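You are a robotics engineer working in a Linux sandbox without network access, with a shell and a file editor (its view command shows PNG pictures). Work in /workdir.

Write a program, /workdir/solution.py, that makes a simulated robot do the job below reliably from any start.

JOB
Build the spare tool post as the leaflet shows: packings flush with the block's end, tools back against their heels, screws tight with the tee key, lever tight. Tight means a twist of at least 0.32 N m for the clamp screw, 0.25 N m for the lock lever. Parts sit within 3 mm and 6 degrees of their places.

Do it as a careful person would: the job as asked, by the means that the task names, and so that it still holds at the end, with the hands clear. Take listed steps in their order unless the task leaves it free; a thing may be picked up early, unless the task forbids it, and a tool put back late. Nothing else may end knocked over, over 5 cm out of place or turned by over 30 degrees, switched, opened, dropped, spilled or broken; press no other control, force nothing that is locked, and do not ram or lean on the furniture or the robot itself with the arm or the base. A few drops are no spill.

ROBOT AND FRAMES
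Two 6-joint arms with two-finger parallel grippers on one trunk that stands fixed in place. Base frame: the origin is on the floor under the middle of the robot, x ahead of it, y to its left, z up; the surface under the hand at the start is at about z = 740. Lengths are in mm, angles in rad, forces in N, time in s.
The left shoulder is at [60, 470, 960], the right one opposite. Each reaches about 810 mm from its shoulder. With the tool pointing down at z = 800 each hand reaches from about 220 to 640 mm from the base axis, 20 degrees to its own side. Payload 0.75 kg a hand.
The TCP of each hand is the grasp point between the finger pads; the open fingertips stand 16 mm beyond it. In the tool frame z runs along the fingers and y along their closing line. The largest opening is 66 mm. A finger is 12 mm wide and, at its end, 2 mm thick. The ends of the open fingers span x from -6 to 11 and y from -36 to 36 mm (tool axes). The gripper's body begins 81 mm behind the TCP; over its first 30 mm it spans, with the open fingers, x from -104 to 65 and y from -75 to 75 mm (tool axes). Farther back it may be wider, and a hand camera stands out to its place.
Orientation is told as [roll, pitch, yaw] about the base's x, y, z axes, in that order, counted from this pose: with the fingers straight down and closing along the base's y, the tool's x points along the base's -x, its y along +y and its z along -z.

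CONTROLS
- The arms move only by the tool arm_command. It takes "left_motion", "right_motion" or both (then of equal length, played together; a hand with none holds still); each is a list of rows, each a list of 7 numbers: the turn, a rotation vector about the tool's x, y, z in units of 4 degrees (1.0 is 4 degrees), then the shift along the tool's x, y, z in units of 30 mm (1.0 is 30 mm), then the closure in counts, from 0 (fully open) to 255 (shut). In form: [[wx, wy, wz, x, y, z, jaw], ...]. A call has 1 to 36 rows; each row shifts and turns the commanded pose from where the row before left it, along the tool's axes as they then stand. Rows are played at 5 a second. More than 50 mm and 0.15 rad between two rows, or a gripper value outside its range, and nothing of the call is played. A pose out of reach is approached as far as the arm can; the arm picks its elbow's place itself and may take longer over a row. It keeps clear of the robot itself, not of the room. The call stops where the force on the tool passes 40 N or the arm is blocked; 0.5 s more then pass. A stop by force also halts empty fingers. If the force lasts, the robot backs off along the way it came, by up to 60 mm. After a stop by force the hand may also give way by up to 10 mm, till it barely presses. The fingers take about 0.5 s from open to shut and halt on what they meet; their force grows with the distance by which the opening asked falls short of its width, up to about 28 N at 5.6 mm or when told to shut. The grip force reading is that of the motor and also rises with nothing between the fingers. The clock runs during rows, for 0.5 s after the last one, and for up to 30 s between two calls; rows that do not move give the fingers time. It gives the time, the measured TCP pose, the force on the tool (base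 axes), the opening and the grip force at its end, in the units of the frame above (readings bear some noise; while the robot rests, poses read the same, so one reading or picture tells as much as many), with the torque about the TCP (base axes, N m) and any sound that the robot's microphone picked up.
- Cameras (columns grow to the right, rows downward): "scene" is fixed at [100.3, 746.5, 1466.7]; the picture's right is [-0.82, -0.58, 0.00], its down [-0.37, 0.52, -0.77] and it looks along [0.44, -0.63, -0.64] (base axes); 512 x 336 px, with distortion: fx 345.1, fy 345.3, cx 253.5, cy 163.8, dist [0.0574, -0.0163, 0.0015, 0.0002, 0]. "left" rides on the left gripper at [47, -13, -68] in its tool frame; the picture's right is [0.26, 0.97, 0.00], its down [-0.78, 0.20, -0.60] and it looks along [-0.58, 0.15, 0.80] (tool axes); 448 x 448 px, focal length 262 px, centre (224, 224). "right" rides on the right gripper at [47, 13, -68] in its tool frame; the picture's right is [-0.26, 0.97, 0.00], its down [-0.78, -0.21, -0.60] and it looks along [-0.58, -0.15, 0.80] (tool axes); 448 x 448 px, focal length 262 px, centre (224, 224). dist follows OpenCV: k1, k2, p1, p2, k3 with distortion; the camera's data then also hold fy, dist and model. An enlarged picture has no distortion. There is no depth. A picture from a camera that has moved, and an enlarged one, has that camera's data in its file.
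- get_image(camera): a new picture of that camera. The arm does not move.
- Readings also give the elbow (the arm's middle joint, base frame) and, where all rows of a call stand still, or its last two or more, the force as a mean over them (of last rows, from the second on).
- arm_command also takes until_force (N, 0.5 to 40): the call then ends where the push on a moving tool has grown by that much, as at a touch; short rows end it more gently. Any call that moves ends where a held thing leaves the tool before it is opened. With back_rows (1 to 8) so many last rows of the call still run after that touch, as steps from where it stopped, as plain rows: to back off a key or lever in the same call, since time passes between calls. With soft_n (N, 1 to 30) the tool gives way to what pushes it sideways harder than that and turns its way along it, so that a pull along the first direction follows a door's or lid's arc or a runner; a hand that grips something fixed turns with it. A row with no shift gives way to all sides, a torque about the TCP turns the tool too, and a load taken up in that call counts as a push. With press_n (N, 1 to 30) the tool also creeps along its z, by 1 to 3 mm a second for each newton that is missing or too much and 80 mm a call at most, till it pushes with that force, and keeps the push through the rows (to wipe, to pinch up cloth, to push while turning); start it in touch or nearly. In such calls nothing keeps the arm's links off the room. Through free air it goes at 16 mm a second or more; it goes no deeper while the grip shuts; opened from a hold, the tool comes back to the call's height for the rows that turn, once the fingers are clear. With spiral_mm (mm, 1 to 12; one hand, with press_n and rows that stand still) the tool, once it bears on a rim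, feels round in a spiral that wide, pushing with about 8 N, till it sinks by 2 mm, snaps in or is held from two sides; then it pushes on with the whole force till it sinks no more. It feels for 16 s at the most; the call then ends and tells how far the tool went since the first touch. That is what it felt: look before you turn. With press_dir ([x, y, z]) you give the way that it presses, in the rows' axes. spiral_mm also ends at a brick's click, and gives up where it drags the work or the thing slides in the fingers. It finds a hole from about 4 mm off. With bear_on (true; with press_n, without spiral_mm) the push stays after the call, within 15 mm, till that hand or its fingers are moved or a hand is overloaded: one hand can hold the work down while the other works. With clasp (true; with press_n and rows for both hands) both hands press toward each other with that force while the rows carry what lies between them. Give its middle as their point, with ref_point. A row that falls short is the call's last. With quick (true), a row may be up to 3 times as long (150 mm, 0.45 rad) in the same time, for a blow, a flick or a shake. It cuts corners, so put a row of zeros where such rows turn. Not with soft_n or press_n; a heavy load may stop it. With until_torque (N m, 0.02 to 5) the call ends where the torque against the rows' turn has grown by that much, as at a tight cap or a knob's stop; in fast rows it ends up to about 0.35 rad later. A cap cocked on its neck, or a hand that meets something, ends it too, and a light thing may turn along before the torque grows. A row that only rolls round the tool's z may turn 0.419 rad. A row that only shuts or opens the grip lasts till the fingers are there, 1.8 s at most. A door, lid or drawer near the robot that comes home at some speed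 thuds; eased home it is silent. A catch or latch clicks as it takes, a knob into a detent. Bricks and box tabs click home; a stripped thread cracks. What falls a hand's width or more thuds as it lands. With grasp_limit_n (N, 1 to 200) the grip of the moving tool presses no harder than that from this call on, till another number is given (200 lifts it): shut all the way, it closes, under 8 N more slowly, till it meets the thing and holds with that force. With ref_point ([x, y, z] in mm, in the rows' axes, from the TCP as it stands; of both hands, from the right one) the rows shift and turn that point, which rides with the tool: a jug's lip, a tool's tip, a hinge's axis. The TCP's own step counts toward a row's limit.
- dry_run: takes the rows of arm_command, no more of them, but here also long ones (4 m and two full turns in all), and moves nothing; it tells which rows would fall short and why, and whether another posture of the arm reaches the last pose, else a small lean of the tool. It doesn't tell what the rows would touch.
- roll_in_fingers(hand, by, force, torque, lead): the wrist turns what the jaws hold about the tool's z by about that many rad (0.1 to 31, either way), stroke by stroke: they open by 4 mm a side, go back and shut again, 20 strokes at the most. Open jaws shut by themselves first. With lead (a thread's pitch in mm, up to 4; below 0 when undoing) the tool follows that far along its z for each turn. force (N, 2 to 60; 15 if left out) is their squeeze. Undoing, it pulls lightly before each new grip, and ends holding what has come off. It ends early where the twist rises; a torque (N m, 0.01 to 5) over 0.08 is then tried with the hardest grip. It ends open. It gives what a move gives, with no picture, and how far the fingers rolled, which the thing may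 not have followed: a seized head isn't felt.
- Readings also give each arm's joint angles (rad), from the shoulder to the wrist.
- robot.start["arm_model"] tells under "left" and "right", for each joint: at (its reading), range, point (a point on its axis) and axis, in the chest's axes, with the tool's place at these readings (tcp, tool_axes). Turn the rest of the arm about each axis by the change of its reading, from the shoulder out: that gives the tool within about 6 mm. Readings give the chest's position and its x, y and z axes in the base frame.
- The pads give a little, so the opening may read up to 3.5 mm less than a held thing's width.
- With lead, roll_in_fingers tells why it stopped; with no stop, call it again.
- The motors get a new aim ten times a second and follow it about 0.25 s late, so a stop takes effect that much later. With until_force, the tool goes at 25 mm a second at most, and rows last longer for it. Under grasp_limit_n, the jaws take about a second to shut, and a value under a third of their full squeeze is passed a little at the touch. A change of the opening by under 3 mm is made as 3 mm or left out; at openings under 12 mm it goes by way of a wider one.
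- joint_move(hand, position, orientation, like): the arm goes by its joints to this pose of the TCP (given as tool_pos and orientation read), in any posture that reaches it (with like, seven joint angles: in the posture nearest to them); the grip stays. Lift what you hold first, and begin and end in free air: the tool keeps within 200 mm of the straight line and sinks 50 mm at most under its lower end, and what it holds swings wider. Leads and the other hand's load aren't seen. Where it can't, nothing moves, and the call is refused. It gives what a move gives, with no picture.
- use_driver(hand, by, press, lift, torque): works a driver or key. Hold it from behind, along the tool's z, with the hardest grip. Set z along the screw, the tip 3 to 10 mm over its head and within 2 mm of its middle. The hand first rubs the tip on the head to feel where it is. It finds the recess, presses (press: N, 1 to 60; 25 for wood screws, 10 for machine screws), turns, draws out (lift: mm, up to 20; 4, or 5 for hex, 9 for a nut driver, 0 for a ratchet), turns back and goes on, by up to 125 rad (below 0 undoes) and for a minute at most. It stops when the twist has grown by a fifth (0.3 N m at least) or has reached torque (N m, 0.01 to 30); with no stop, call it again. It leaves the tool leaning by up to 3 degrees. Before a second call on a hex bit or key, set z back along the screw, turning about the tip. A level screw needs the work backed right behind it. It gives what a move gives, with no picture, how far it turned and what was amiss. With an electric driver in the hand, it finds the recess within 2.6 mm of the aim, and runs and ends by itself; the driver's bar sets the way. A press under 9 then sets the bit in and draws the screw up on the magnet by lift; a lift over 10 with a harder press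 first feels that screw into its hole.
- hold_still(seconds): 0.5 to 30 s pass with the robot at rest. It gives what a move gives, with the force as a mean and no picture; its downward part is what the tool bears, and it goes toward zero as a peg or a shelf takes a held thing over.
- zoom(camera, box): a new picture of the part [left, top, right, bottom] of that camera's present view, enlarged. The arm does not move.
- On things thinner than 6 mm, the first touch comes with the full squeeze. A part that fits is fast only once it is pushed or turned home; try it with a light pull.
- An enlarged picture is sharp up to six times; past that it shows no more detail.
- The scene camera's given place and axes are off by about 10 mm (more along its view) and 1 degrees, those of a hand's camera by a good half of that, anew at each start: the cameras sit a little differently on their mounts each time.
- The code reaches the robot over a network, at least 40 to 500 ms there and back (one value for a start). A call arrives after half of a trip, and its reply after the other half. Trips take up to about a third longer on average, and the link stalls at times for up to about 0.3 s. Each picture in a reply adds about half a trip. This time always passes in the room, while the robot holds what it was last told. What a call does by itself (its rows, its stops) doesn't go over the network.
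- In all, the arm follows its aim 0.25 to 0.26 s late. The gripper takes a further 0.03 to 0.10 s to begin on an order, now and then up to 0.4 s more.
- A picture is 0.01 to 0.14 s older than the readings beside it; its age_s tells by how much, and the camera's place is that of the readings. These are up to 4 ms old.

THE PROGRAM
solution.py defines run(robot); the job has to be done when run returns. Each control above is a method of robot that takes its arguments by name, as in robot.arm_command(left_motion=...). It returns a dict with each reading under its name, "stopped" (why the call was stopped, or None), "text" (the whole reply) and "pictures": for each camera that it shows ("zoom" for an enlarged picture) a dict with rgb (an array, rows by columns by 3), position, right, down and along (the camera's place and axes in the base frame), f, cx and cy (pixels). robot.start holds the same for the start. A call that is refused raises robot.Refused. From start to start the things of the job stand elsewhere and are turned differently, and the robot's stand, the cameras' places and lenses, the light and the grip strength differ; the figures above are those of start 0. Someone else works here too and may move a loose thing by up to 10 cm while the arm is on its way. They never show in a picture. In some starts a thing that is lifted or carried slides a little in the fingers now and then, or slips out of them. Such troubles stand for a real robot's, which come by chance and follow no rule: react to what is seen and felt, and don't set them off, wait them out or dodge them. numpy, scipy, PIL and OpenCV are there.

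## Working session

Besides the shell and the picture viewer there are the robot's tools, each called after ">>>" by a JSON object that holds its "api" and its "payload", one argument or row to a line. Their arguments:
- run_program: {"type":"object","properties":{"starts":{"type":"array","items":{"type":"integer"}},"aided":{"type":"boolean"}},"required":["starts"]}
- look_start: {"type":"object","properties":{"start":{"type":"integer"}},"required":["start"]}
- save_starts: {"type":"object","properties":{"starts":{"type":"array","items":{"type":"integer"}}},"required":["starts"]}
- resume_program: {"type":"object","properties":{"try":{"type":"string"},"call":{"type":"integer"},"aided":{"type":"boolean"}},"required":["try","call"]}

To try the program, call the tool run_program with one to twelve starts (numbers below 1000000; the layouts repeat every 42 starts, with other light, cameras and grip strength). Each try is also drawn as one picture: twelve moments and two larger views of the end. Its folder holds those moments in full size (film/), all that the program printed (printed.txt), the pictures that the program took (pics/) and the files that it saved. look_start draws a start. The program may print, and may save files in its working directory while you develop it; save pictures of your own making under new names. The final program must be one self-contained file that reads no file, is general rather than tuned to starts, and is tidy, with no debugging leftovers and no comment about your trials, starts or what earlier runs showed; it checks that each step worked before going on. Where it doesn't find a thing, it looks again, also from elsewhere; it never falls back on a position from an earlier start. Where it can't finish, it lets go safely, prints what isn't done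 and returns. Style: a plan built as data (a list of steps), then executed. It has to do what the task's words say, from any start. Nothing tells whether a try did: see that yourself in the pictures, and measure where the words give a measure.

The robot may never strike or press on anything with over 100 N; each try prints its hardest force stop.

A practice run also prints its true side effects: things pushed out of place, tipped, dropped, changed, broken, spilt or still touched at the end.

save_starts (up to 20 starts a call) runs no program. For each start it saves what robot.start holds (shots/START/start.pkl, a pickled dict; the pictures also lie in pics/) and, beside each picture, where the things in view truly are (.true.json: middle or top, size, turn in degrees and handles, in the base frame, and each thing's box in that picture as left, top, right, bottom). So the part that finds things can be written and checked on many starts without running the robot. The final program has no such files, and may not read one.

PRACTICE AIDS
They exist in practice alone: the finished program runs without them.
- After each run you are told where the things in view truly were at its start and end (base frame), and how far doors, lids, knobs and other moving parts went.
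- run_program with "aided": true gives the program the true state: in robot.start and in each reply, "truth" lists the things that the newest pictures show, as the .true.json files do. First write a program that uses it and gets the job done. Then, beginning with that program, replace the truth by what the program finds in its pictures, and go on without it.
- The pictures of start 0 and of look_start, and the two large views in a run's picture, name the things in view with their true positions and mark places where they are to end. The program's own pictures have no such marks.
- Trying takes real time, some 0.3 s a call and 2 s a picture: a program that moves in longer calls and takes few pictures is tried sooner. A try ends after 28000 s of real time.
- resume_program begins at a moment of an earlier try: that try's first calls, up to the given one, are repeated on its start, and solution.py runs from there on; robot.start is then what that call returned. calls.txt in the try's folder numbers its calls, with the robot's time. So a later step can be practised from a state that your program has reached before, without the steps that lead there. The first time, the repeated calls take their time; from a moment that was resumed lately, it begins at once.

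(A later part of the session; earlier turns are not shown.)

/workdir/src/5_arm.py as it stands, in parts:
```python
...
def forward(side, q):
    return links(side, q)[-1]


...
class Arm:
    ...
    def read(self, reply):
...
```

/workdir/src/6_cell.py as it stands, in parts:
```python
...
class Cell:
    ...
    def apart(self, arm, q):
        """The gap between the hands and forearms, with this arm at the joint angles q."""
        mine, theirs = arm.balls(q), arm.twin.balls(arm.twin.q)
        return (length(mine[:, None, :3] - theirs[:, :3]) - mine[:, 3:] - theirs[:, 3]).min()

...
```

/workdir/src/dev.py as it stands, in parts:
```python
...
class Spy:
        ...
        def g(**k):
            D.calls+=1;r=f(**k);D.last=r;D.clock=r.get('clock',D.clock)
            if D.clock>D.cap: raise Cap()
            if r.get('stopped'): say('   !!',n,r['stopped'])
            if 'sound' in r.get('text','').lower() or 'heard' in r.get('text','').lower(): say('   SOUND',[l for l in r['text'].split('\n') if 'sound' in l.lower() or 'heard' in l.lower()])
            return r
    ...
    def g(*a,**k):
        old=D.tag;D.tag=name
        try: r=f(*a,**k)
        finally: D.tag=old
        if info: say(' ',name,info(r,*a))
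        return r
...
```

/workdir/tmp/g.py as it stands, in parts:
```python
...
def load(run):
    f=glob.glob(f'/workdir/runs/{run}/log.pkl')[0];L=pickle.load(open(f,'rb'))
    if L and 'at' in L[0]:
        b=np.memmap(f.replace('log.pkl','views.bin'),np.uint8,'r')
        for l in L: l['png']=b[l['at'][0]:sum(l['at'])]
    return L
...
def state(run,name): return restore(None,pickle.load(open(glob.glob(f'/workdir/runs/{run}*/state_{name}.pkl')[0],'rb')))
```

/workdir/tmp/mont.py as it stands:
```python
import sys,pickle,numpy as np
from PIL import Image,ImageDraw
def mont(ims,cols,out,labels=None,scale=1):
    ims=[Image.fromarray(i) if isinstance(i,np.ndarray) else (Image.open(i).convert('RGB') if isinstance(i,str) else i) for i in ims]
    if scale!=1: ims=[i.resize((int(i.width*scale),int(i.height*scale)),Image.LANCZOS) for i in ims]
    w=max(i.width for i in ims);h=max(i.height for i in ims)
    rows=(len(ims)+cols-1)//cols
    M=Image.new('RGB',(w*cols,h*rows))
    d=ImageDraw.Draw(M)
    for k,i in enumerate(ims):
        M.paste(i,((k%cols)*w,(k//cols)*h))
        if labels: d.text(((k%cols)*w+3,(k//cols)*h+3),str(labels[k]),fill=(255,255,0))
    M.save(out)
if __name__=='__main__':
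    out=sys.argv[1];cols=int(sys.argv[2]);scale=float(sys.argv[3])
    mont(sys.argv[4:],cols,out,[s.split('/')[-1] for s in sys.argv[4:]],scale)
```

```bash
cd /workdir && for r in 142 136; do echo ==== $r; W=150 ./L 063_start$r | grep -n -i -E "TB|#####|!!" | tail -32 | cut -c1-260; done
```

```text
==== 142
31: 178 443s ##### put the block on
34: 189 472s !! arm_command stopped in row 5 (left hand): the held thing left the tool
35:   TB follow,send Slip: the left arm was stopped: stopped in row 5 (left hand): the held thing left the tool; the commanded pose
36:   TB put_on_stud,thread_on,fetch,take,glide,follow,check_hold Slip: the block is not in the fingers
50: 257 631s ##### put packing 1 in
63: 324 806s ##### put packing 2 in
70: 362 901s !! arm_command stopped in row 7 (left hand): the held thing left the tool
71:   TB follow,send Slip: the left arm was stopped: stopped in row 7 (left hand): the held thing left the tool; the commanded pose
72:   TB put_in_slot,slide_in,fetch,take,glide,follow,check_hold Slip: the packing is not in the fingers
82: 427 1046s ##### put tool 1 in
94: 489 1186s ##### put tool 2 in
104: 538 1307s ##### run screw 1 down
114:   TB put_in_screw,run_down,twirl,travel,make_room,travel,make_room,travel,make_room,travel,make_room,travel,make_room,travel,make_room,travel,make_room,travel,make_room,travel,make_room,travel,make_room,travel,make_room,travel,make_room,travel,make_room,t
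115:   TB recover,travel,make_room,travel,make_room,travel,make_room,travel,make_room,travel,make_room,travel,make_room,travel,make_room,travel,make_room,travel,make_room,travel,make_room,travel,make_room,travel,make_room,travel,make_room,travel,make_room,trav
116:   TB recover,travel,make_room,travel,make_room,travel,make_room,travel,make_room,travel,make_room,travel,make_room,travel,make_room,travel,make_room,travel,make_room,travel,make_room,travel,make_room,travel,make_room,travel,make_room,travel,make_room,trav
117:   TB recover,travel,make_room,travel,make_room,travel,make_room,travel,make_room,travel,make_room,travel,make_room,travel,make_room,travel,make_room,travel,make_room,travel,make_room,travel,make_room,travel,make_room,travel,make_room,travel,make_room,trav
118:   TB recover,travel,make_room,travel,make_room,travel,make_room,travel,make_room,travel,make_room,travel,make_room,travel,make_room,travel,make_room,travel,make_room,travel,make_room,travel,make_room,travel,make_room,travel,make_room,travel,make_room,trav
119:   TB put_in_screw,examine,look_from_above,travel,make_room,travel,make_room,travel,make_room,travel,make_room,travel,make_room,travel,make_room,travel,make_room,travel,make_room,travel,make_room,travel,make_room,travel,make_room,travel,make_room,travel,ma
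120:   TB recover,travel,make_room,travel,make_room,travel,make_room,travel,make_room,travel,make_room,travel,make_room,travel,make_room,travel,make_room,travel,make_room,travel,make_room,travel,make_room,travel,make_room,travel,make_room,travel,make_room,trav
121:   TB recover,travel,make_room,travel,make_room,travel,make_room,travel,make_room,travel,make_room,travel,make_room,travel,make_room,travel,make_room,travel,make_room,travel,make_room,travel,make_room,travel,make_room,travel,make_room,travel,make_room,trav
122:   TB recover,travel,make_room,travel,make_room,travel,make_room,travel,make_room,travel,make_room,travel,make_room,travel,make_room,travel,make_room,travel,make_room,travel,make_room,travel,make_room,travel,make_room,travel,make_room,travel,make_room,trav
123:   TB recover,travel,make_room,travel,make_room,travel,make_room,travel,make_room,travel,make_room,travel,make_room,travel,make_room,travel,make_room,travel,make_room,travel,make_room,travel,make_room,travel,make_room,travel,make_room,travel,make_room,trav
124:   TB put_in_screw,examine,look_from_above,travel,make_room,travel,make_room,travel,make_room,travel,make_room,travel,make_room,travel,make_room,travel,make_room,travel,make_room,travel,make_room,travel,make_room,travel,make_room,travel,make_room,travel,ma
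125:   TB recover,travel,make_room,travel,make_room,travel,make_room,travel,make_room,travel,make_room,travel,make_room,travel,make_room,travel,make_room,travel,make_room,travel,make_room,travel,make_room,travel,make_room,travel,make_room,travel,make_room,trav
126:   TB recover,travel,make_room,travel,make_room,travel,make_room,travel,make_room,travel,make_room,travel,make_room,travel,make_room,travel,make_room,travel,make_room,travel,make_room,travel,make_room,travel,make_room,travel,make_room,travel,make_room,trav
127:   TB recover,travel,make_room,travel,make_room,travel,make_room,travel,make_room,travel,make_room,travel,make_room,travel,make_room,travel,make_room,travel,make_room,travel,make_room,travel,make_room,travel,make_room,travel,make_room,travel,make_room,trav
128:   TB recover,travel,make_room,travel,make_room,travel,make_room,travel,make_room,travel,make_room,travel,make_room,travel,make_room,travel,make_room,travel,make_room,travel,make_room,travel,make_room,travel,make_room,travel,make_room,travel,make_room,trav
129:   TB put_in_screw,examine,look_from_above,travel,make_room,travel,make_room,travel,make_room,travel,make_room,travel,make_room,travel,make_room,travel,make_room,travel,make_room,travel,make_room,travel,make_room,travel,make_room,travel,make_room,travel,ma
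130:   TB recover,travel,make_room,travel,make_room,travel,make_room,travel,make_room,travel,make_room,travel,make_room,travel,make_room,travel,make_room,travel,make_room,travel,make_room,travel,make_room,travel,make_room,travel,make_room,travel,make_room,trav
131:   TB recover,travel,make_room,travel,make_room,travel,make_room,travel,make_room,travel,make_room,travel,make_room,travel,make_room,travel,make_room,travel,make_room,travel,make_room,travel,make_room,travel,make_room,travel,make_room,travel,make_room,trav
132:   TB recover,travel,make_room,travel,make_room,travel,make_room,travel,make_room,travel,make_room,travel,make_room,travel,make_room,travel,make_room,travel,make_room,travel,make_room,travel,make_room,travel,make_room,travel,make_room,travel,make_room,trav
133:   TB recover,travel,make_room,travel,make_room,travel,make_room,travel,make_room,travel,make_room,travel,make_room,travel,make_room,travel,make_room,travel,make_room,travel,make_room,travel,make_room,travel,make_room,travel,make_room,travel,make_room,trav
==== 136
60: 334 814s ##### put packing 2 in
74: 409 990s ##### put tool 1 in
89: 484 1140s ##### put tool 2 in
99: 522 1229s ##### run screw 1 down
113: 642 1533s ##### run screw 2 down
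126: 746 1806s !! arm_command stopped in row 9 (right hand): the held thing left the tool
127: 751 1820s !! arm_command stopped in row 9 (right hand): the held thing left the tool
129: 757 1830s ##### run screw 3 down
147: 891 2186s ##### run screw 4 down
163:1016 2490s ##### check slot 1
166:1020 2496s ##### check slot 2
169:1023 2500s ##### look at the socket of screw 1
171:1026 2508s ##### look at the socket of screw 2
173:1028 2511s ##### look at the socket of screw 3
175:1030 2514s ##### look at the socket of screw 4
178:1034 2520s ##### tighten screw 1
214:1131 2734s ##### tighten screw 2
233:1165 2805s ##### tighten screw 3
250:1191 2860s ##### tighten screw 4
265:1216 2916s ##### put the key back
266:   TB stow_key,locate,is_there,_i,inspect,look_from_above,travel,arrive,follow,send Stop: the left arm was stopped: a pose is out of reach
267:   TB recover,travel,arrive,follow Trouble: the left arm does not get where it is sent
268:   TB stow_key,locate,is_there,_i,inspect,look_from_above,travel,arrive,follow,send Stop: the left arm was stopped: a pose is out of reach
269:   TB recover,travel,arrive,follow,send Stop: the left arm was stopped: a pose is out of reach
270:   TB recover,travel,arrive,follow Trouble: the left arm does not get where it is sent
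271:   TB stow_key,locate,is_there,_i,inspect,look_from_above,travel,arrive,follow,send Stop: the left arm was stopped: a pose is out of reach
272:   TB recover,travel,arrive,follow Trouble: the left arm does not get where it is sent
273:   TB stow_key,locate,is_there,_i,inspect,look_from_above,travel Trouble: the left arm has no free way
274:   TB recover,stow_key,locate,is_there,_i,inspect,look_from_above,travel Trouble: the left arm has no free way
275:   TB recover,stow_key,locate,is_there,_i,inspect,look_from_above,travel,arrive,follow,send Stop: the left arm was stopped: a pose is out of reach
276:   TB recover,stow_key,locate,is_there,_i,inspect,look_from_above,travel,arrive,follow,send Stop: the left arm was stopped: a pose is out of reach
279:   TB recover,travel,make_room,travel,make_room,travel,make_room,travel,make_room,travel,make_room,travel,make_room,travel,make_room,travel,make_room,travel,make_room,travel,make_room,travel,make_room,travel,make_room,travel,make_room,travel,make_room,trav
```

```bash
cd /workdir && cat > tmp/a1.py <<'E'
exec(open('/workdir/tmp/g.py').read())
for run,a,b in (('063_start142',570,640),('063_start136',1210,1260)):
    M=pickle.load(open(f'/workdir/runs/{run}/moves.pkl','rb'))
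    c=state(run,9 if '142' in run else 23)
    last={}
    for m in M:
        last[m['side']]=m['q']
        if a<=m['call']<=b and len(last)==2:
            for arm in c.arms: arm.q=last[arm.side]
            A=c.arms[m['side']=='right']
            print(m['call'],m['side'],m['tag'],'goal',m['path'][-1],'q',m['q'],forward(m['side'],m['q'])[:3,3].round(),'apart',round(c.apart(A,A.q)),'min way',round(min(c.apart(A,q) for q in m['path'])))
    print()
E
python tmp/a1.py | cut -c1-220 | (head -100)
```

```text
570 right  goal [ 1.13  0.71  1.37 -1.11  0.41 -1.75] q [ 1.13  0.71  1.38 -1.12  0.41 -1.75] [400.  82. 880.] apart 76 min way 75
571 right  goal [ 1.13  0.71  1.38 -1.13  0.41 -1.74] q [ 1.13  0.71  1.37 -1.11  0.41 -1.75] [400.  82. 880.] apart 75 min way 76
572 right  goal [ 1.13  0.71  1.37 -1.12  0.41 -1.75] q [ 1.13  0.71  1.37 -1.11  0.41 -1.75] [400.  83. 881.] apart 75 min way 75
573 right  goal [ 1.13  0.72  1.38 -1.2   0.41 -1.66] q [ 1.13  0.72  1.38 -1.2   0.41 -1.66] [400.  82. 876.] apart 77 min way 76
574 right  goal [ 1.13  0.73  1.38 -1.23  0.41 -1.63] q [ 1.13  0.73  1.38 -1.24  0.41 -1.61] [401.  83. 872.] apart 77 min way 77
575 right  goal [ 1.13  0.73  1.38 -1.23  0.41 -1.63] q [ 1.13  0.73  1.38 -1.24  0.41 -1.62] [401.  83. 872.] apart 77 min way 78
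578 right  goal [ 1.28  1.07  0.73 -0.99  1.19 -1.56] q [ 1.28  1.07  0.72 -1.    1.2  -1.56] [393.  91. 869.] apart 19 min way 20
580 right  goal [ 1.3   1.02  0.78 -1.    1.21 -1.53] q [ 1.31  1.02  0.77 -1.    1.22 -1.53] [375.  91. 883.] apart 19 min way 19

1210 right  goal [ 0.88  0.5   1.45 -0.31  0.36  0.32] q [ 0.88  0.5   1.44 -0.3   0.35  0.3 ] [474.   1. 954.] apart 305 min way 306
1211 right  goal [ 0.9   0.51  1.44 -0.41  0.37  0.45] q [ 0.89  0.5   1.44 -0.42  0.37  0.44] [474.   0. 954.] apart 304 min way 304
1212 right  goal [ 0.91  0.51  1.44 -0.5   0.39  0.57] q [ 0.91  0.5   1.44 -0.51  0.39  0.55] [474.  -0. 955.] apart 301 min way 301
1213 right  goal [ 0.92  0.51  1.43 -0.58  0.42  0.67] q [ 0.92  0.51  1.43 -0.59  0.42  0.65] [475.   0. 956.] apart 298 min way 299
1214 right  goal [ 0.93  0.52  1.42 -0.65  0.44  0.76] q [ 0.93  0.51  1.43 -0.65  0.44  0.74] [475.  -0. 956.] apart 297 min way 297
1215 right  goal [ 0.94  0.52  1.41 -0.71  0.47  0.84] q [ 0.94  0.52  1.41 -0.71  0.47  0.81] [475.   0. 957.] apart 293 min way 294
1216 right  goal [ 0.85  0.48  1.42  0.01  0.39 -0.05] q [ 0.85  0.48  1.43  0.01  0.38 -0.05] [471.   2. 969.] apart 310 min way 297
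1217 left inspect goal [ 0.16 -0.2   1.8   0.07  1.5   0.01] q [ 0.16 -0.2   1.8   0.07  1.5   0.01] [ 361.  408. 1056.] apart 314 min way 310
1218 left inspect goal [ 0.16 -0.2   1.69  0.07  1.62  0.01] q [ 0.15 -0.19  1.69  0.07  1.62  0.01] [ 361.  409. 1089.] apart 321 min way 316
1220 left inspect goal [1.02 0.89 0.93 0.06 0.42 0.01] q [ 0.82  0.41  1.3   0.02  0.55 -0.  ] [ 486.   13. 1044.] apart -28 min way -93
1223 left inspect goal [ 0.15 -0.18  1.9   0.07  1.39  0.  ] q [ 0.22 -0.18  1.94  0.13  1.35  0.01] [ 354.  377. 1012.] apart 287 min way -4
1226 left inspect goal [ 0.15 -0.18  1.9   0.07  1.39  0.  ] q [ 0.15 -0.18  1.9   0.07  1.39 -0.  ] [ 361.  410. 1021.] apart 311 min way 298
1227 left inspect goal [ 0.15 -0.19  1.8   0.07  1.51 -0.  ] q [ 0.15 -0.2   1.8   0.07  1.51 -0.  ] [ 360.  410. 1056.] apart 316 min way 312
1229 left inspect goal [1.02 0.89 0.93 0.06 0.42 0.01] q [ 0.81  0.4   1.32  0.04  0.54 -0.01] [ 485.   14. 1041.] apart -26 min way -93
1233 left inspect goal [ 0.15 -0.18  1.9   0.07  1.39  0.  ] q [ 0.81  0.4   1.31  0.04  0.54 -0.03] [ 486.   13. 1042.] apart -27 min way -3
1236 left inspect goal [ 0.15 -0.18  1.9   0.07  1.39  0.  ] q [ 0.22 -0.22  1.97  0.16  1.35  0.  ] [ 344.  376. 1016.] apart 291 min way -3
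1239 left inspect goal [ 0.15 -0.18  1.9   0.07  1.39  0.  ] q [ 0.15 -0.18  1.9   0.07  1.39  0.  ] [ 362.  410. 1020.] apart 312 min way 300
1240 left inspect goal [ 0.15 -0.19  1.8   0.07  1.51  0.  ] q [ 0.15 -0.2   1.8   0.07  1.51  0.01] [ 360.  409. 1056.] apart 315 min way 312
1242 left inspect goal [1.02 0.89 0.93 0.06 0.42 0.01] q [ 0.81  0.4   1.32  0.04  0.54 -0.03] [ 486.   14. 1042.] apart -27 min way -93
1245 left inspect goal [ 0.15 -0.18  1.9   0.07  1.39  0.  ] q [ 0.24 -0.2   1.97  0.14  1.34  0.02] [ 347.  372. 1008.] apart 283 min way -3
1248 left inspect goal [ 0.15 -0.18  1.9   0.07  1.39  0.  ] q [ 0.15 -0.18  1.9   0.07  1.39  0.  ] [ 362.  409. 1020.] apart 310 min way 296
1249 left inspect goal [ 0.15 -0.19  1.8   0.07  1.51  0.  ] q [ 0.15 -0.19  1.79  0.07  1.51  0.  ] [ 363.  409. 1056.] apart 315 min way 311
1250 left inspect goal [ 0.15 -0.19  1.67  0.07  1.62  0.  ] q [ 0.15 -0.18  1.68  0.07  1.62  0.01] [ 362.  409. 1090.] apart 321 min way 316
1252 left inspect goal [ 0.15 -0.17  1.54  0.07  1.74  0.01] q [ 0.15 -0.17  1.54  0.07  1.74  0.01] [ 362.  409. 1125.] apart 330 min way 323
1253 left inspect goal [ 0.15 -0.14  1.39  0.07  1.86  0.01] q [ 0.15 -0.15  1.4   0.07  1.86  0.01] [ 360.  411. 1159.] apart 344 min way 333
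1256 left inspect goal [1.02 0.89 0.93 0.06 0.42 0.01] q [ 0.83  0.41  1.25  0.05  0.61 -0.  ] [ 477.    3. 1059.] apart -41 min way -95
1259 left inspect goal [1.02 0.89 0.93 0.06 0.42 0.01] q [0.84 0.42 1.24 0.02 0.57 0.  ] [ 483.   -4. 1060.] apart -44 min way -99
```

```bash
cd /workdir && grep -n -A12 -E "^ *12(1[6-9]|2[0-9]) " runs/063_start136/calls.txt | cut -c1-260 | head -40; cat runs/063_start136/printed.txt | tail -20 | cut -c1-250
```

```text
1216:1216 2916.3 s arm_command
1217:1217 2920.8 s arm_command
1218:1218 2924.9 s arm_command
1219:1219 2930.7 s arm_command
1220:1220 2932.1 s arm_command
1221:1221 2937.1 s arm_command
1222:1222 2938.2 s arm_command
1223:1223 2939.2 s joint_move
1224:1224 2941.1 s arm_command
1225:1225 2945.4 s arm_command
1226:1226 2951.2 s arm_command
1227:1227 2952.6 s arm_command
1228:1228 2953.7 s arm_command
1229:1229 2955.1 s arm_command
1230-1230 2960.1 s arm_command
1231-1231 2961.2 s arm_command
1232-1232 2962.2 s joint_move
1233-1233 2964.1 s arm_command
1234-1234 2968.6 s arm_command
1235-1235 2974.5 s arm_command
1236-1236 2975.8 s arm_command
1237-1237 2980.8 s arm_command
1238-1238 2981.9 s arm_command
1239-1239 2982.9 s joint_move
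1240-1240 2984.8 s arm_command
1241-1241 2989.2 s arm_command
the ring is not where it was
the left arm was stopped: a pose is out of reach
the left arm does not get where it is sent
the left arm was stopped: a pose is out of reach
the left arm was stopped: a pose is out of reach
the left arm does not get where it is sent
the left arm was stopped: a pose is out of reach
the left arm does not get where it is sent
the left arm has no free way
the left arm has no free way
the left arm was stopped: a pose is out of reach
the left arm was stopped: a pose is out of reach
maximum recursion depth exceeded
Not done: put the key back; square the block; put the collar on; put the washer on; run the lever down; tighten the lever; take the hands away
```

```bash
cd /workdir && cat tmp/tq.py; python tmp/tq.py 2>&1 | tail -50 | cut -c1-200
```

```text
exec(open('/workdir/tmp/g.py').read())
import os,re
rows=[]
for d in sorted(glob.glob('runs/0*')):
    if not os.path.exists(d+'/moves.pkl') or not os.path.exists(d+'/log.txt'): continue
    try: M=pickle.load(open(d+'/moves.pkl','rb'))
    except Exception: continue
    for m in M:
        if m.get('tag')=='take' and len(m['path'])>=5 and 'W' in m:
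            s=m['side'];A,B=forward(s,m['q0']),forward(s,m['path'][-1])
            if (B-A)[2,3]>35 and length((B-A)[:2,3])<6:
                short=(m['path'][-1]-m['q'])[1]
                q=m['q0'];L=links(s,q);lev=lambda p:length((p-shoulder(s))[:2])
                if m['W'][5]<-4.5 or short<-0.03: rows.append((round(9*lev(apply(A,(0,0,-100)))+5.7*lev(apply(A,TIP))),round(lev(L[2,:3,3])),round(lev(L[3,:3,3])),round(lev(apply(A,TIP))),round(short*1000),round(m['W'][5]),d[5:],m['call']))
for r in sorted(rows)[-40:]: print(r)
(5269, 181, 360, 360, 4, -8, '063_start142', 226)
(5702, 238, 425, 375, -3, -7, '063_start142', 207)
(5800, 243, 390, 407, 0, -9, '061_start44', 155)
(5805, 245, 392, 407, 3, -7, '058_start2', 150)
(5806, 245, 391, 407, 6, -6, '063_start128', 158)
(5815, 251, 444, 380, -2, -7, '061_start58', 165)
(6420, 215, 349, 482, 7, -7, '058_start10', 215)
(6431, 215, 351, 483, 1, -7, '063_start136', 253)
(6570, 244, 426, 463, -5, -8, '058_start7', 342)
(6592, 229, 422, 463, -34, -2, '062_start86', 1057)
(6607, 243, 386, 487, 0, -7, '063_start133', 177)
(6771, 214, 404, 490, 7, -7, '058_start11', 210)
(6787, 215, 404, 491, 4, -8, '061_start53', 162)
(6791, 282, 522, 437, 6, -7, '058_start1', 159)
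(6817, 224, 398, 498, 1, -7, '061_start50', 199)
(6829, 224, 399, 499, 5, -6, '063_start134', 162)
(6859, 236, 365, 518, 6, -6, '061_start42', 180)
(6863, 236, 366, 519, 5, -6, '063_start126', 189)
(6865, 234, 366, 518, 4, -6, '058_start0', 177)
(6912, 229, 376, 519, -24, -8, '020_start0', 175)
(7019, 267, 489, 478, 0, -7, '063_start129', 147)
(7568, 247, 397, 572, 9, -6, '063_start131', 171)
(7654, 276, 494, 541, 8, -6, '063_start138', 220)
(7672, 277, 496, 542, 3, -7, '061_start54', 180)
(7835, 256, 509, 547, 6, -8, '063_start133', 286)
(8080, 249, 486, 581, -80, -8, '063_start126', 295)
(8092, 267, 532, 561, -74, -8, '063_start133', 262)
(8258, 255, 499, 593, -81, -5, '063_start126', 268)
(8317, 275, 547, 577, -73, -8, '063_start133', 236)
(8400, 260, 508, 604, -80, -7, '063_start126', 243)
(9502, 292, 538, 700, -76, 0, '058_start7', 285)
```

```bash
cd /workdir && W=220 ./L 063_start126 150 330 | head -70; W=220 ./L 063_start133 150 330 | head -50
```

```text
/workdir/runs/063_start126
 156 372s lined ring [-0.37 -0.63 0.64] [-0.41 -0.47 -4.82] left [-0.16 -0.58 0.68]
 157 375s entry [-0.6 1.03 0.12] [2.9, -1.5, -2.3]
 165 386s lined ring [-0.2 0.21 -0.28] [-0.11 -0.62 -0.41] left [-0.72 0.62 -1.19]
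 166 389s entry [-0.04 0.98 -4.8] [-10.3, 7.9, -2.7]
 170 394s seated (rot [5.46 5.59 -1.29] mm [-1.27 -0.12 4.06]) [-2.4, 1.5, -1.7]
 176 408s released (rot [0.82 0.04 3.22] mm [-0.96 -0.15 0.67]) ([560.0, 31.0, 798.0], -87.0, 0)
 176 408s ##### put the block on
 180 416s look block 1.72 [524.2 233.4 740.0 | -0.6 0.2 0.0]
 180 416s inspect block True [524.2 233.4 740.0 | -0.6 0.2 0.0] (rot [0.08 1.02 179.94] mm [0.12 -0.68 -0.1])
 189 435s take block left skew 0 moved (rot [0.54 -0.22 0.13] mm [-1.98 0.67 -0.54]) opening 55.9 of 56 tilt 61 score 0.81
 190 438s !! arm_command stopped in row 10 (left hand): the held thing left the tool
 190 438s SOUND ['heard: thud']
   TB follow,send Slip: the left arm was stopped: stopped in row 10 (left hand): the held thing left the tool; the commanded pos
   TB put_on_stud,thread_on,travel,arrive,follow,check_hold Slip: the block is not in the fingers
 199 458s look block 0.51 [576.6 225.6 767.0 | 89.6 0.2 57.9]
 199 458s inspect block False [522.2 234.1 739.4 | 0.1 0.0 -179.9] (rot [0. 0. 0.] mm [0. 0. 0.])
 234 548s look block 1.68 [612.3 177.1 768.0 | 90.1 -0.0 -148.3]
 234 548s inspect block True [612.3 177.1 768.0 | 90.1 -0.0 -148.3] (rot [-0.06 -0.33 179.62] mm [22.28 -35.33 -0.24])
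 242 569s !! arm_command stopped in row 8 (left hand): the arm was blocked
   TB put_on_stud,thread_on,fetch,take,glide,follow,send Stop: the left arm was stopped: stopped in row 8 (left hand): the arm was blocked; the commanded pose is now t
 244 572s !! arm_command stopped in row 9 (left hand): the arm was blocked
   TB recover,back_out,glide,follow,send Stop: the left arm was stopped: stopped in row 9 (left hand): the arm was blocked; the commanded pose is now t
 246 575s !! arm_command stopped in row 9 (left hand): the arm was blocked
   TB recover,back_out,glide,follow,send Stop: the left arm was stopped: stopped in row 9 (left hand): the arm was blocked; the commanded pose is now t
 248 578s !! arm_command stopped in row 9 (left hand): the arm was blocked
   TB recover,back_out,glide,follow,send Stop: the left arm was stopped: stopped in row 9 (left hand): the arm was blocked; the commanded pose is now t
 259 601s look block 1.68 [600.2 182.6 768.3 | 90.1 -0.0 -148.7]
 259 601s inspect block True [600.2 182.6 768.3 | 90.1 -0.0 -148.7] (rot [-92.85 151.05 5.11] mm [0.17 -1.84 -0.04])
 267 619s !! arm_command stopped in row 8 (left hand): the arm was blocked
   TB put_on_stud,thread_on,fetch,take,glide,follow,send Stop: the left arm was stopped: stopped in row 8 (left hand): the arm was blocked; the commanded pose is now t
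 269 622s !! arm_command stopped in row 10 (left hand): the arm was blocked
   TB recover,back_out,glide,follow,send Stop: the left arm was stopped: stopped in row 10 (left hand): the arm was blocked; the commanded pose is now 
 271 626s !! arm_command stopped in row 10 (left hand): the arm was blocked
   TB recover,back_out,glide,follow,send Stop: the left arm was stopped: stopped in row 10 (left hand): the arm was blocked; the commanded pose is now 
 273 629s !! arm_command stopped in row 10 (left hand): the arm was blocked
   TB recover,back_out,glide,follow,send Stop: the left arm was stopped: stopped in row 10 (left hand): the arm was blocked; the commanded pose is now 
 284 650s look block 1.68 [589.3 187.9 768.0 | 90.1 -0.3 -148.3]
 284 650s inspect block True [589.3 187.9 768.0 | 90.1 -0.3 -148.3] (rot [-1.21 -3.58 0.33] mm [0.83 0.79 -3.54])
 294 672s !! arm_command stopped in row 8 (left hand): the arm was blocked
   TB put_on_stud,thread_on,fetch,take,glide,follow,send Stop: the left arm was stopped: stopped in row 8 (left hand): the arm was blocked; the commanded pose is now t
 303 692s real 697 cpu 110
/workdir/runs/063_start133
 152 399s lined ring [-0.64 0.37 0.26] [0.26 0.23 -0.63] left [0.26 0.23 -0.63]
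 153 403s entry [-1.34 -2.51 -9.65] [-5.7, -4.7, 1.8]
 154 408s entry [-0.99 -1.19 -6.06] [2.7, 2.9, 6.0]
 158 416s seated (rot [-6.56 3.77 -0.78] mm [-0.16 -1.32 6.35]) [-5.0, -5.4, -0.9]
 165 436s released (rot [0.99 -0.48 1.13] mm [0.51 0.34 0.5]) ([510.0, -70.0, 798.0], -88.0, 0)
 165 436s ##### put the block on
 169 444s look block 1.77 [403.5 137.3 740.6 | -0.0 0.0 175.8]
 169 444s inspect block True [403.5 137.3 740.6 | -0.0 0.0 175.8] (rot [0.15 -0.03 0.94] mm [-0.32 -0.02 -0.14])
 177 466s take block left skew 0 moved (rot [0.01 -0.34 0.3] mm [0.02 0.58 0.07]) opening 51.8 of 52 tilt 60 score 0.76
 179 474s !! arm_command stopped in row 13 (left hand): the held thing left the tool
 179 474s SOUND ['heard: thud']
   TB follow,send Slip: the left arm was stopped: stopped in row 13 (left hand): the held thing left the tool; the commanded pos
   TB put_on_stud,thread_on,travel,arrive,follow,check_hold Slip: the block is not in the fingers
 188 493s look block 0.3 [442.2 98.3 766.2 | 165.1 89.6 133.0]
 188 493s inspect block False [403.5 137.9 740.7 | -0.0 0.4 176.1] (rot [0. 0. 0.] mm [0. 0. 0.])
 222 586s look washer 0.41 [660.1 281.6 757.1 | 0.2 0.0 -0.0]
 222 586s inspect washer False [658.6 287.6 759.8 | 0.0 0.0 -0.0] (rot [0. 0. 0.] mm [0. 0. 0.])
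 226 599s look block 1.72 [480.7 64.2 767.7 | 90.1 -0.1 159.5]
 226 599s inspect block True [480.7 64.2 767.7 | 90.1 -0.1 159.5] (rot [-0.01 0.07 -0.54] mm [-1.13 0.58 0.27])
 235 621s !! arm_command stopped in row 8 (left hand): the arm was blocked
   TB put_on_stud,thread_on,fetch,take,glide,follow,send Stop: the left arm was stopped: stopped in row 8 (left hand): the arm was blocked; the commanded pose is now t
 237 624s !! arm_command stopped in row 10 (left hand): the arm was blocked
   TB recover,back_out,glide,follow,send Stop: the left arm was stopped: stopped in row 10 (left hand): the arm was blocked; the commanded pose is now 
 239 628s !! arm_command stopped in row 9 (left hand): the arm was blocked
   TB recover,back_out,glide,follow,send Stop: the left arm was stopped: stopped in row 9 (left hand): the arm was blocked; the commanded pose is now t
 241 631s !! arm_command stopped in row 10 (left hand): the arm was blocked
   TB recover,back_out,glide,follow,send Stop: the left arm was stopped: stopped in row 10 (left hand): the arm was blocked; the commanded pose is now 
 252 654s look block 1.71 [470.1 72.8 768.0 | 89.7 -0.2 161.2]
 252 654s inspect block True [470.1 72.8 768.0 | 89.7 -0.2 161.2] (rot [-2.08 -3.2 1.67] mm [0.26 -0.15 -2.87])
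 261 675s !! arm_command stopped in row 8 (left hand): the arm was blocked
   TB put_on_stud,thread_on,fetch,take,glide,follow,send Stop: the left arm was stopped: stopped in row 8 (left hand): the arm was blocked; the commanded pose is now t
 263 678s !! arm_command stopped in row 10 (left hand): the arm was blocked
   TB recover,back_out,glide,follow,send Stop: the left arm was stopped: stopped in row 10 (left hand): the arm was blocked; the commanded pose is now 
 265 682s !! arm_command stopped in row 9 (left hand): the arm was blocked
   TB recover,back_out,glide,follow,send Stop: the left arm was stopped: stopped in row 9 (left hand): the arm was blocked; the commanded pose is now t
 267 686s !! arm_command stopped in row 9 (left hand): the arm was blocked
   TB recover,back_out,glide,follow,send Stop: the left arm was stopped: stopped in row 9 (left hand): the arm was blocked; the commanded pose is now t
 278 708s look block 1.73 [458.6 80.9 768.8 | 90.0 -0.1 165.0]
 278 708s inspect block True [458.6 80.9 768.8 | 90.0 -0.1 165.0] (rot [-3.1 -3.69 3.72] mm [-0.1 -0.17 -4.21])
 286 728s take block left skew 0 moved (rot [-0.01 0.01 0.01] mm [0.1 1.12 -0.8]) opening 51.8 of 52 tilt 23 score 0.88
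 287 730s !! arm_command stopped in row 5 (left hand): the force on the tool passed its limit at 40 N
   TB put_on_stud,thread_on,travel,arrive,follow,send Stop: the left arm was stopped: stopped in row 5 (left hand): the force on the tool passed its limit at 40 N (
 296 756s real 773 cpu 126
```

```bash
cd /workdir && cat tmp/cl.py tmp/gr.py tmp/ed.py; python tmp/cl.py 2>&1 | tail -45 | cut -c1-200; grep -n "def distance" -A14 src/2_vision.py
```

```text
exec(open('/workdir/tmp/g.py').read())
def say(*a): pass
import os
# clearance of chosen grasp for slot entries
def test(run,kind,slot,entry,lift):
    c=restore(None,pickle.load(open(f'runs/{run}/state_5.pkl','rb')));B=c.block.pose
    loose=[t for t in c.things if t.kind in('packing','tool')]
    order=[('packing',0),('packing',1),('tool',0),('tool',1)]
    for k,s in order[:order.index((kind,slot))]:
        t=next(t for t in loose if t.kind==k and not t.mounted);t.mounted=True;c.fitted[k,s]=t;t.pose=place_in_slot(c,k,s)
    t=next(t for t in loose if t.kind==kind and not t.mounted)
    seat=lambda x,y,z:place_in_slot(c,kind,slot)@at(x,y,z)
    st=Stance(c,t,seat(entry,0,lift),[at(y=y*(1,-1)[slot]) for y in (6,13,26)])
    v=st.verified();G,W,_=grasps(kind);out=[]
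    for a,g in np.array(np.unravel_index(v.argsort(None)[:3],v.shape)).T:
        if v[a,g]==np.inf: break
        T=st.tools[0,g];sh=gripper_shape(12)
        def free(o,dx=0):
            return min(room(sh,at(y=y*(1,-1)[slot])@T,apply(o.pose,o.shape.skin[0]),False) for y in (0,3,6,9,13))
        p=(G[g]@at(*TIP))[:3,3]
        out.append(f"{'LR'[a]} c{v[a,g]:.1f} x{p[0]:.0f} z{p[2]:.1f} t{np.degrees(np.arctan2(G[g][0,2],-G[g][2,2])):.0f} {'cam back' if G[g][0,0]<0 else 'cam front'} blk{free(c.block):.1f}"+(f" heel{free(c.fitted['packing',slot]):.1f}" if kind=='tool' else ''))
    print(run[4:],c.slide.pose[:2,3].round(),kind,slot,entry,lift,' | '.join(out),flush=True)
if __name__=='__main__':
    kind,slot=sys.argv[1],int(sys.argv[2])
    for run in ('063_start128','063_start129','063_start131','063_start134','063_start136','063_start138','063_start142','061_start42','058_start7'):
        for e in sys.argv[3:]: test(run,kind,slot,*map(float,e.split(',')))
exec(open('/workdir/tmp/g.py').read())
import os,re
for d in sorted(glob.glob('runs/058_*')+glob.glob('runs/061_*')+glob.glob('runs/063_*')):
    if not os.path.exists(d+'/log.pkl'): continue
    L=load(os.path.basename(d));txt=open(d+'/log.txt').read().split('\n');step=None;last=None
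    for line in txt:
        m=re.match(r'\s*(\d+)\s+\d+s (.*)',line)
        if not m: continue
        if '#####' in line: step=m[2][6:]
        if 'take tool' in line: last=(int(m[1]),line.split('take tool')[1].split()[0])
        if 'lined tool' in line and step=='put tool 1 in' and last:
            l=[l for l in L if last[0]<l['call']<=int(m[1]) and l['side']==last[1] and any(f[0]=='tool' for f in l['fits'])][0]
            f=max([f for f in l['fits'] if f[0]=='tool'],key=lambda f:f[2]);Gm=inv(f[1])@l['pose'];p=apply(Gm,TIP)
            sh=gripper_shape(12);B=SHAPES['block'].skin[0];K=apply(PACKING_PLACES[0],SHAPES['packing'].skin[0]);row=[]
            for e in (1.5,2.8,4,5):
                T=PACKING_PLACES[0]@ON_PACKING@at(e,0,2.3)@Gm
                row.append(tuple(round(float(min(room(sh,at(y=y)@T,o,False) for y in (0,3,6,9,13))),1) for o in (K,B)))
            print(d[5:],m[1],last[1][0],p.round(1),'tilt',round(np.degrees(np.arctan2(Gm[0,2],-Gm[2,2]))),'back' if Gm[0,0]<0 else 'front',row);last=None
def sub(f,a,b,n=1):
    f='/workdir/src/'+f;s=open(f).read(); assert s.count(a)>=1,(f,a); open(f,'w').write(s.replace(a,b) if n==0 else s.replace(a,b,n))
def cut(f,a,b,new):
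    f='/workdir/src/'+f;s=open(f).read(); i=s.index(a); j=s.index(b,i) if b else len(s); open(f,'w').write(s[:i]+new+s[j:])
Traceback (most recent call last):
  File "/workdir/tmp/cl.py", line 24, in <module>
    kind,slot=sys.argv[1],int(sys.argv[2])
              ~~~~~~~~^^^
IndexError: list index out of range
79:    def distance(self, points):
80-        """How far each point is outside the shape (less than the true distance near corners)."""
81-        planes, firsts = self.planes
82-        return np.maximum.reduceat(points @ planes[:, :3].T + planes[:, 3], firsts, 1).min(1)
83-
84-    def hides(self, eye, points, inset=0.25):
85-        planes, firsts = self.planes
86-        near = points @ planes[:, :3].T + planes[:, 3] + inset
87-        fall = near - (planes[:, :3] @ eye + planes[:, 3] + inset)
88-        cut = near / np.where(abs(fall) < 1e-9, 1e-9, fall)
89-        enter = np.maximum.reduceat(np.where(fall > -1e-9, cut, 0), firsts, 1)
90-        leave = np.minimum.reduceat(np.where(fall > -1e-9, 1, cut), firsts, 1)
91-        return (np.maximum(enter, 0) < np.minimum(leave, 1)).any(1)
92-
93-    def edges(self, eye, step):
```

```bash
cd /workdir && python tmp/gr.py 2>&1 | cut -c1-200; W=200 ./L 063_start129 330 520 | head -70
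```

```text
061_start42 369 l [-39.6   0.2   9.8] tilt 38 back [(1.5, 4.7), (2.4, 3.5), (3.2, 2.4), (3.8, 1.4)]
061_start44 329 l [-40.2  -0.5   6.2] tilt 15 front [(1.0, 5.0), (2.0, 3.7), (3.0, 2.5), (3.8, 1.6)]
061_start50 549 l [-39.3   0.5   9.2] tilt 15 front [(2.9, 4.1), (3.9, 2.8), (4.8, 1.6), (5.6, 0.6)]
061_start50 621 l [-39.4   0.    7.1] tilt 23 back [(1.8, 4.2), (2.9, 2.9), (3.9, 1.7), (4.7, 0.7)]
061_start50 693 l [-38.9   0.3   6.2] tilt 23 back [(1.8, 3.6), (2.8, 2.5), (3.8, 1.3), (4.6, 0.3)]
061_start53 415 l [-36.8  -0.3   7. ] tilt 31 back [(2.5, 1.9), (3.4, 1.2), (4.3, 0.2), (5.0, -0.8)]
061_start54 338 l [-39.8   0.3   7.4] tilt 23 front [(0.9, 4.9), (1.9, 3.6), (2.7, 2.5), (3.5, 1.5)]
061_start58 357 l [-39.6   0.8   6.8] tilt 15 front [(1.7, 4.5), (2.8, 3.2), (3.8, 2.1), (4.6, 1.1)]
063_start128 360 l [-38.   -0.9   5.1] tilt 16 front [(1.9, 2.8), (2.9, 1.5), (3.9, 0.4), (4.7, -0.6)]
063_start128 412 l [-38.2  -0.9   7.8] tilt 25 back [(3.1, 3.0), (4.2, 1.9), (5.2, 0.8), (6.0, -0.2)]
063_start129 303 l [-40.1  -0.1   6.9] tilt 22 front [(0.3, 5.0), (1.3, 4.0), (2.2, 2.8), (2.9, 1.8)]
063_start131 333 l [-37.2  -1.    7.7] tilt 38 back [(1.4, 3.0), (2.3, 1.8), (3.1, 0.7), (3.7, -0.3)]
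063_start134 373 l [-39.6  -0.3   4.5] tilt 15 front [(0.4, 4.4), (1.4, 3.1), (2.4, 2.0), (3.2, 1.0)]
063_start136 439 l [-38.8  -1.3   8.5] tilt 30 back [(2.1, 4.0), (3.1, 2.9), (4.0, 1.8), (4.7, 0.8)]
063_start138 375 l [-38.2   0.    6.1] tilt 23 back [(2.3, 3.1), (3.3, 1.8), (4.3, 0.6), (5.2, -0.4)]
063_start142 454 l [33.3 -1.6  3.3] tilt 1 back [(7.7, 1.9), (9.0, 3.2), (10.2, 4.4), (11.1, 5.3)]
/workdir/runs/063_start129
 402 876s look tool 0.6 [617.8 -155.1 740.6 | 0.0 0.0 25.2]
 402 876s inspect tool False [608.8 -160.3 739.3 | -0.0 -0.1 25.4] (rot [0. 0. 0.] mm [0. 0. 0.])
 406 892s look packing 0.62 [684.1 -277.4 754.3 | -32.4 -10.5 -171.3]
 406 892s inspect packing False [692.8 -276.8 742.5 | 1.1 3.8 -177.8] (rot [0. 0. 0.] mm [0. 0. 0.])
 410 907s look packing 0.79 [377.7 -230.6 745.5 | 46.7 -1.3 90.2]
 414 914s look packing 0.59 [376.2 -227.6 741.6 | -82.1 -1.2 -90.9]
 414 914s inspect packing False [375.1 -225.9 744.0 | 82.8 0.0 89.5] (rot [0. 0. 0.] mm [0. 0. 0.])
 418 924s look packing 0.82 [382.0 -134.6 742.7 | -1.3 0.6 -90.4]
 422 934s look packing 0.87 [382.0 -134.1 742.5 | -2.4 1.0 -90.4]
 426 942s look packing 0.88 [377.5 -165.4 750.9 | 2.9 14.5 82.9]
 426 942s inspect packing False [385.3 -133.8 752.1 | 2.6 -17.2 -96.4] (rot [0. 0. 0.] mm [0. 0. 0.])
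 430 964s look screw 1.38 [360.1 -322.0 743.3 | 0.3 81.7 31.7]
 430 964s inspect screw True [360.1 -322.0 743.3 | 0.3 81.7 31.7] (rot [0.62 -1.13 8.46] mm [1.84 1.47 -0.6])
 464 1032s look tool 0.6 [622.8 -159.5 745.7 | -90.1 -1.1 25.2]
 464 1032s inspect tool False [618.0 -153.7 740.0 | -0.1 0.0 21.6] (rot [0. 0. 0.] mm [0. 0. 0.])
 468 1052s look packing 0.58 [690.8 -279.7 751.6 | -9.5 -15.9 -2.0]
 468 1052s inspect packing False [691.6 -276.1 738.3 | 1.0 -2.1 2.2] (rot [0. 0. 0.] mm [0. 0. 0.])
 472 1073s look packing 0.85 [512.5 -55.4 757.7 | -151.8 7.2 -63.1]
 476 1086s look packing 0.72 [514.3 -54.5 754.8 | 170.0 4.1 -65.2]
 476 1086s inspect packing False [515.8 -52.4 753.4 | -179.7 7.7 -68.0] (rot [0. 0. 0.] mm [0. 0. 0.])
 480 1112s look screw 1.33 [458.1 -56.3 742.2 | -0.1 81.7 -171.1]
 480 1112s inspect screw True [458.1 -56.3 742.2 | -0.1 81.7 -171.1] (rot [-0.27 1.35 -5.76] mm [1.01 3.09 -1.55])
 514 1179s look tool 0.61 [617.6 -155.9 740.7 | -0.3 0.4 -154.6]
 514 1179s inspect tool False [619.4 -159.1 739.8 | 0.0 -0.0 -144.5] (rot [0. 0. 0.] mm [0. 0. 0.])
 518 1188s look tool 0.6 [623.7 -159.2 746.9 | -89.9 -0.4 25.1]
 518 1188s inspect tool False [618.4 -154.9 740.3 | -0.0 -0.0 22.2] (rot [0. 0. 0.] mm [0. 0. 0.])
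```

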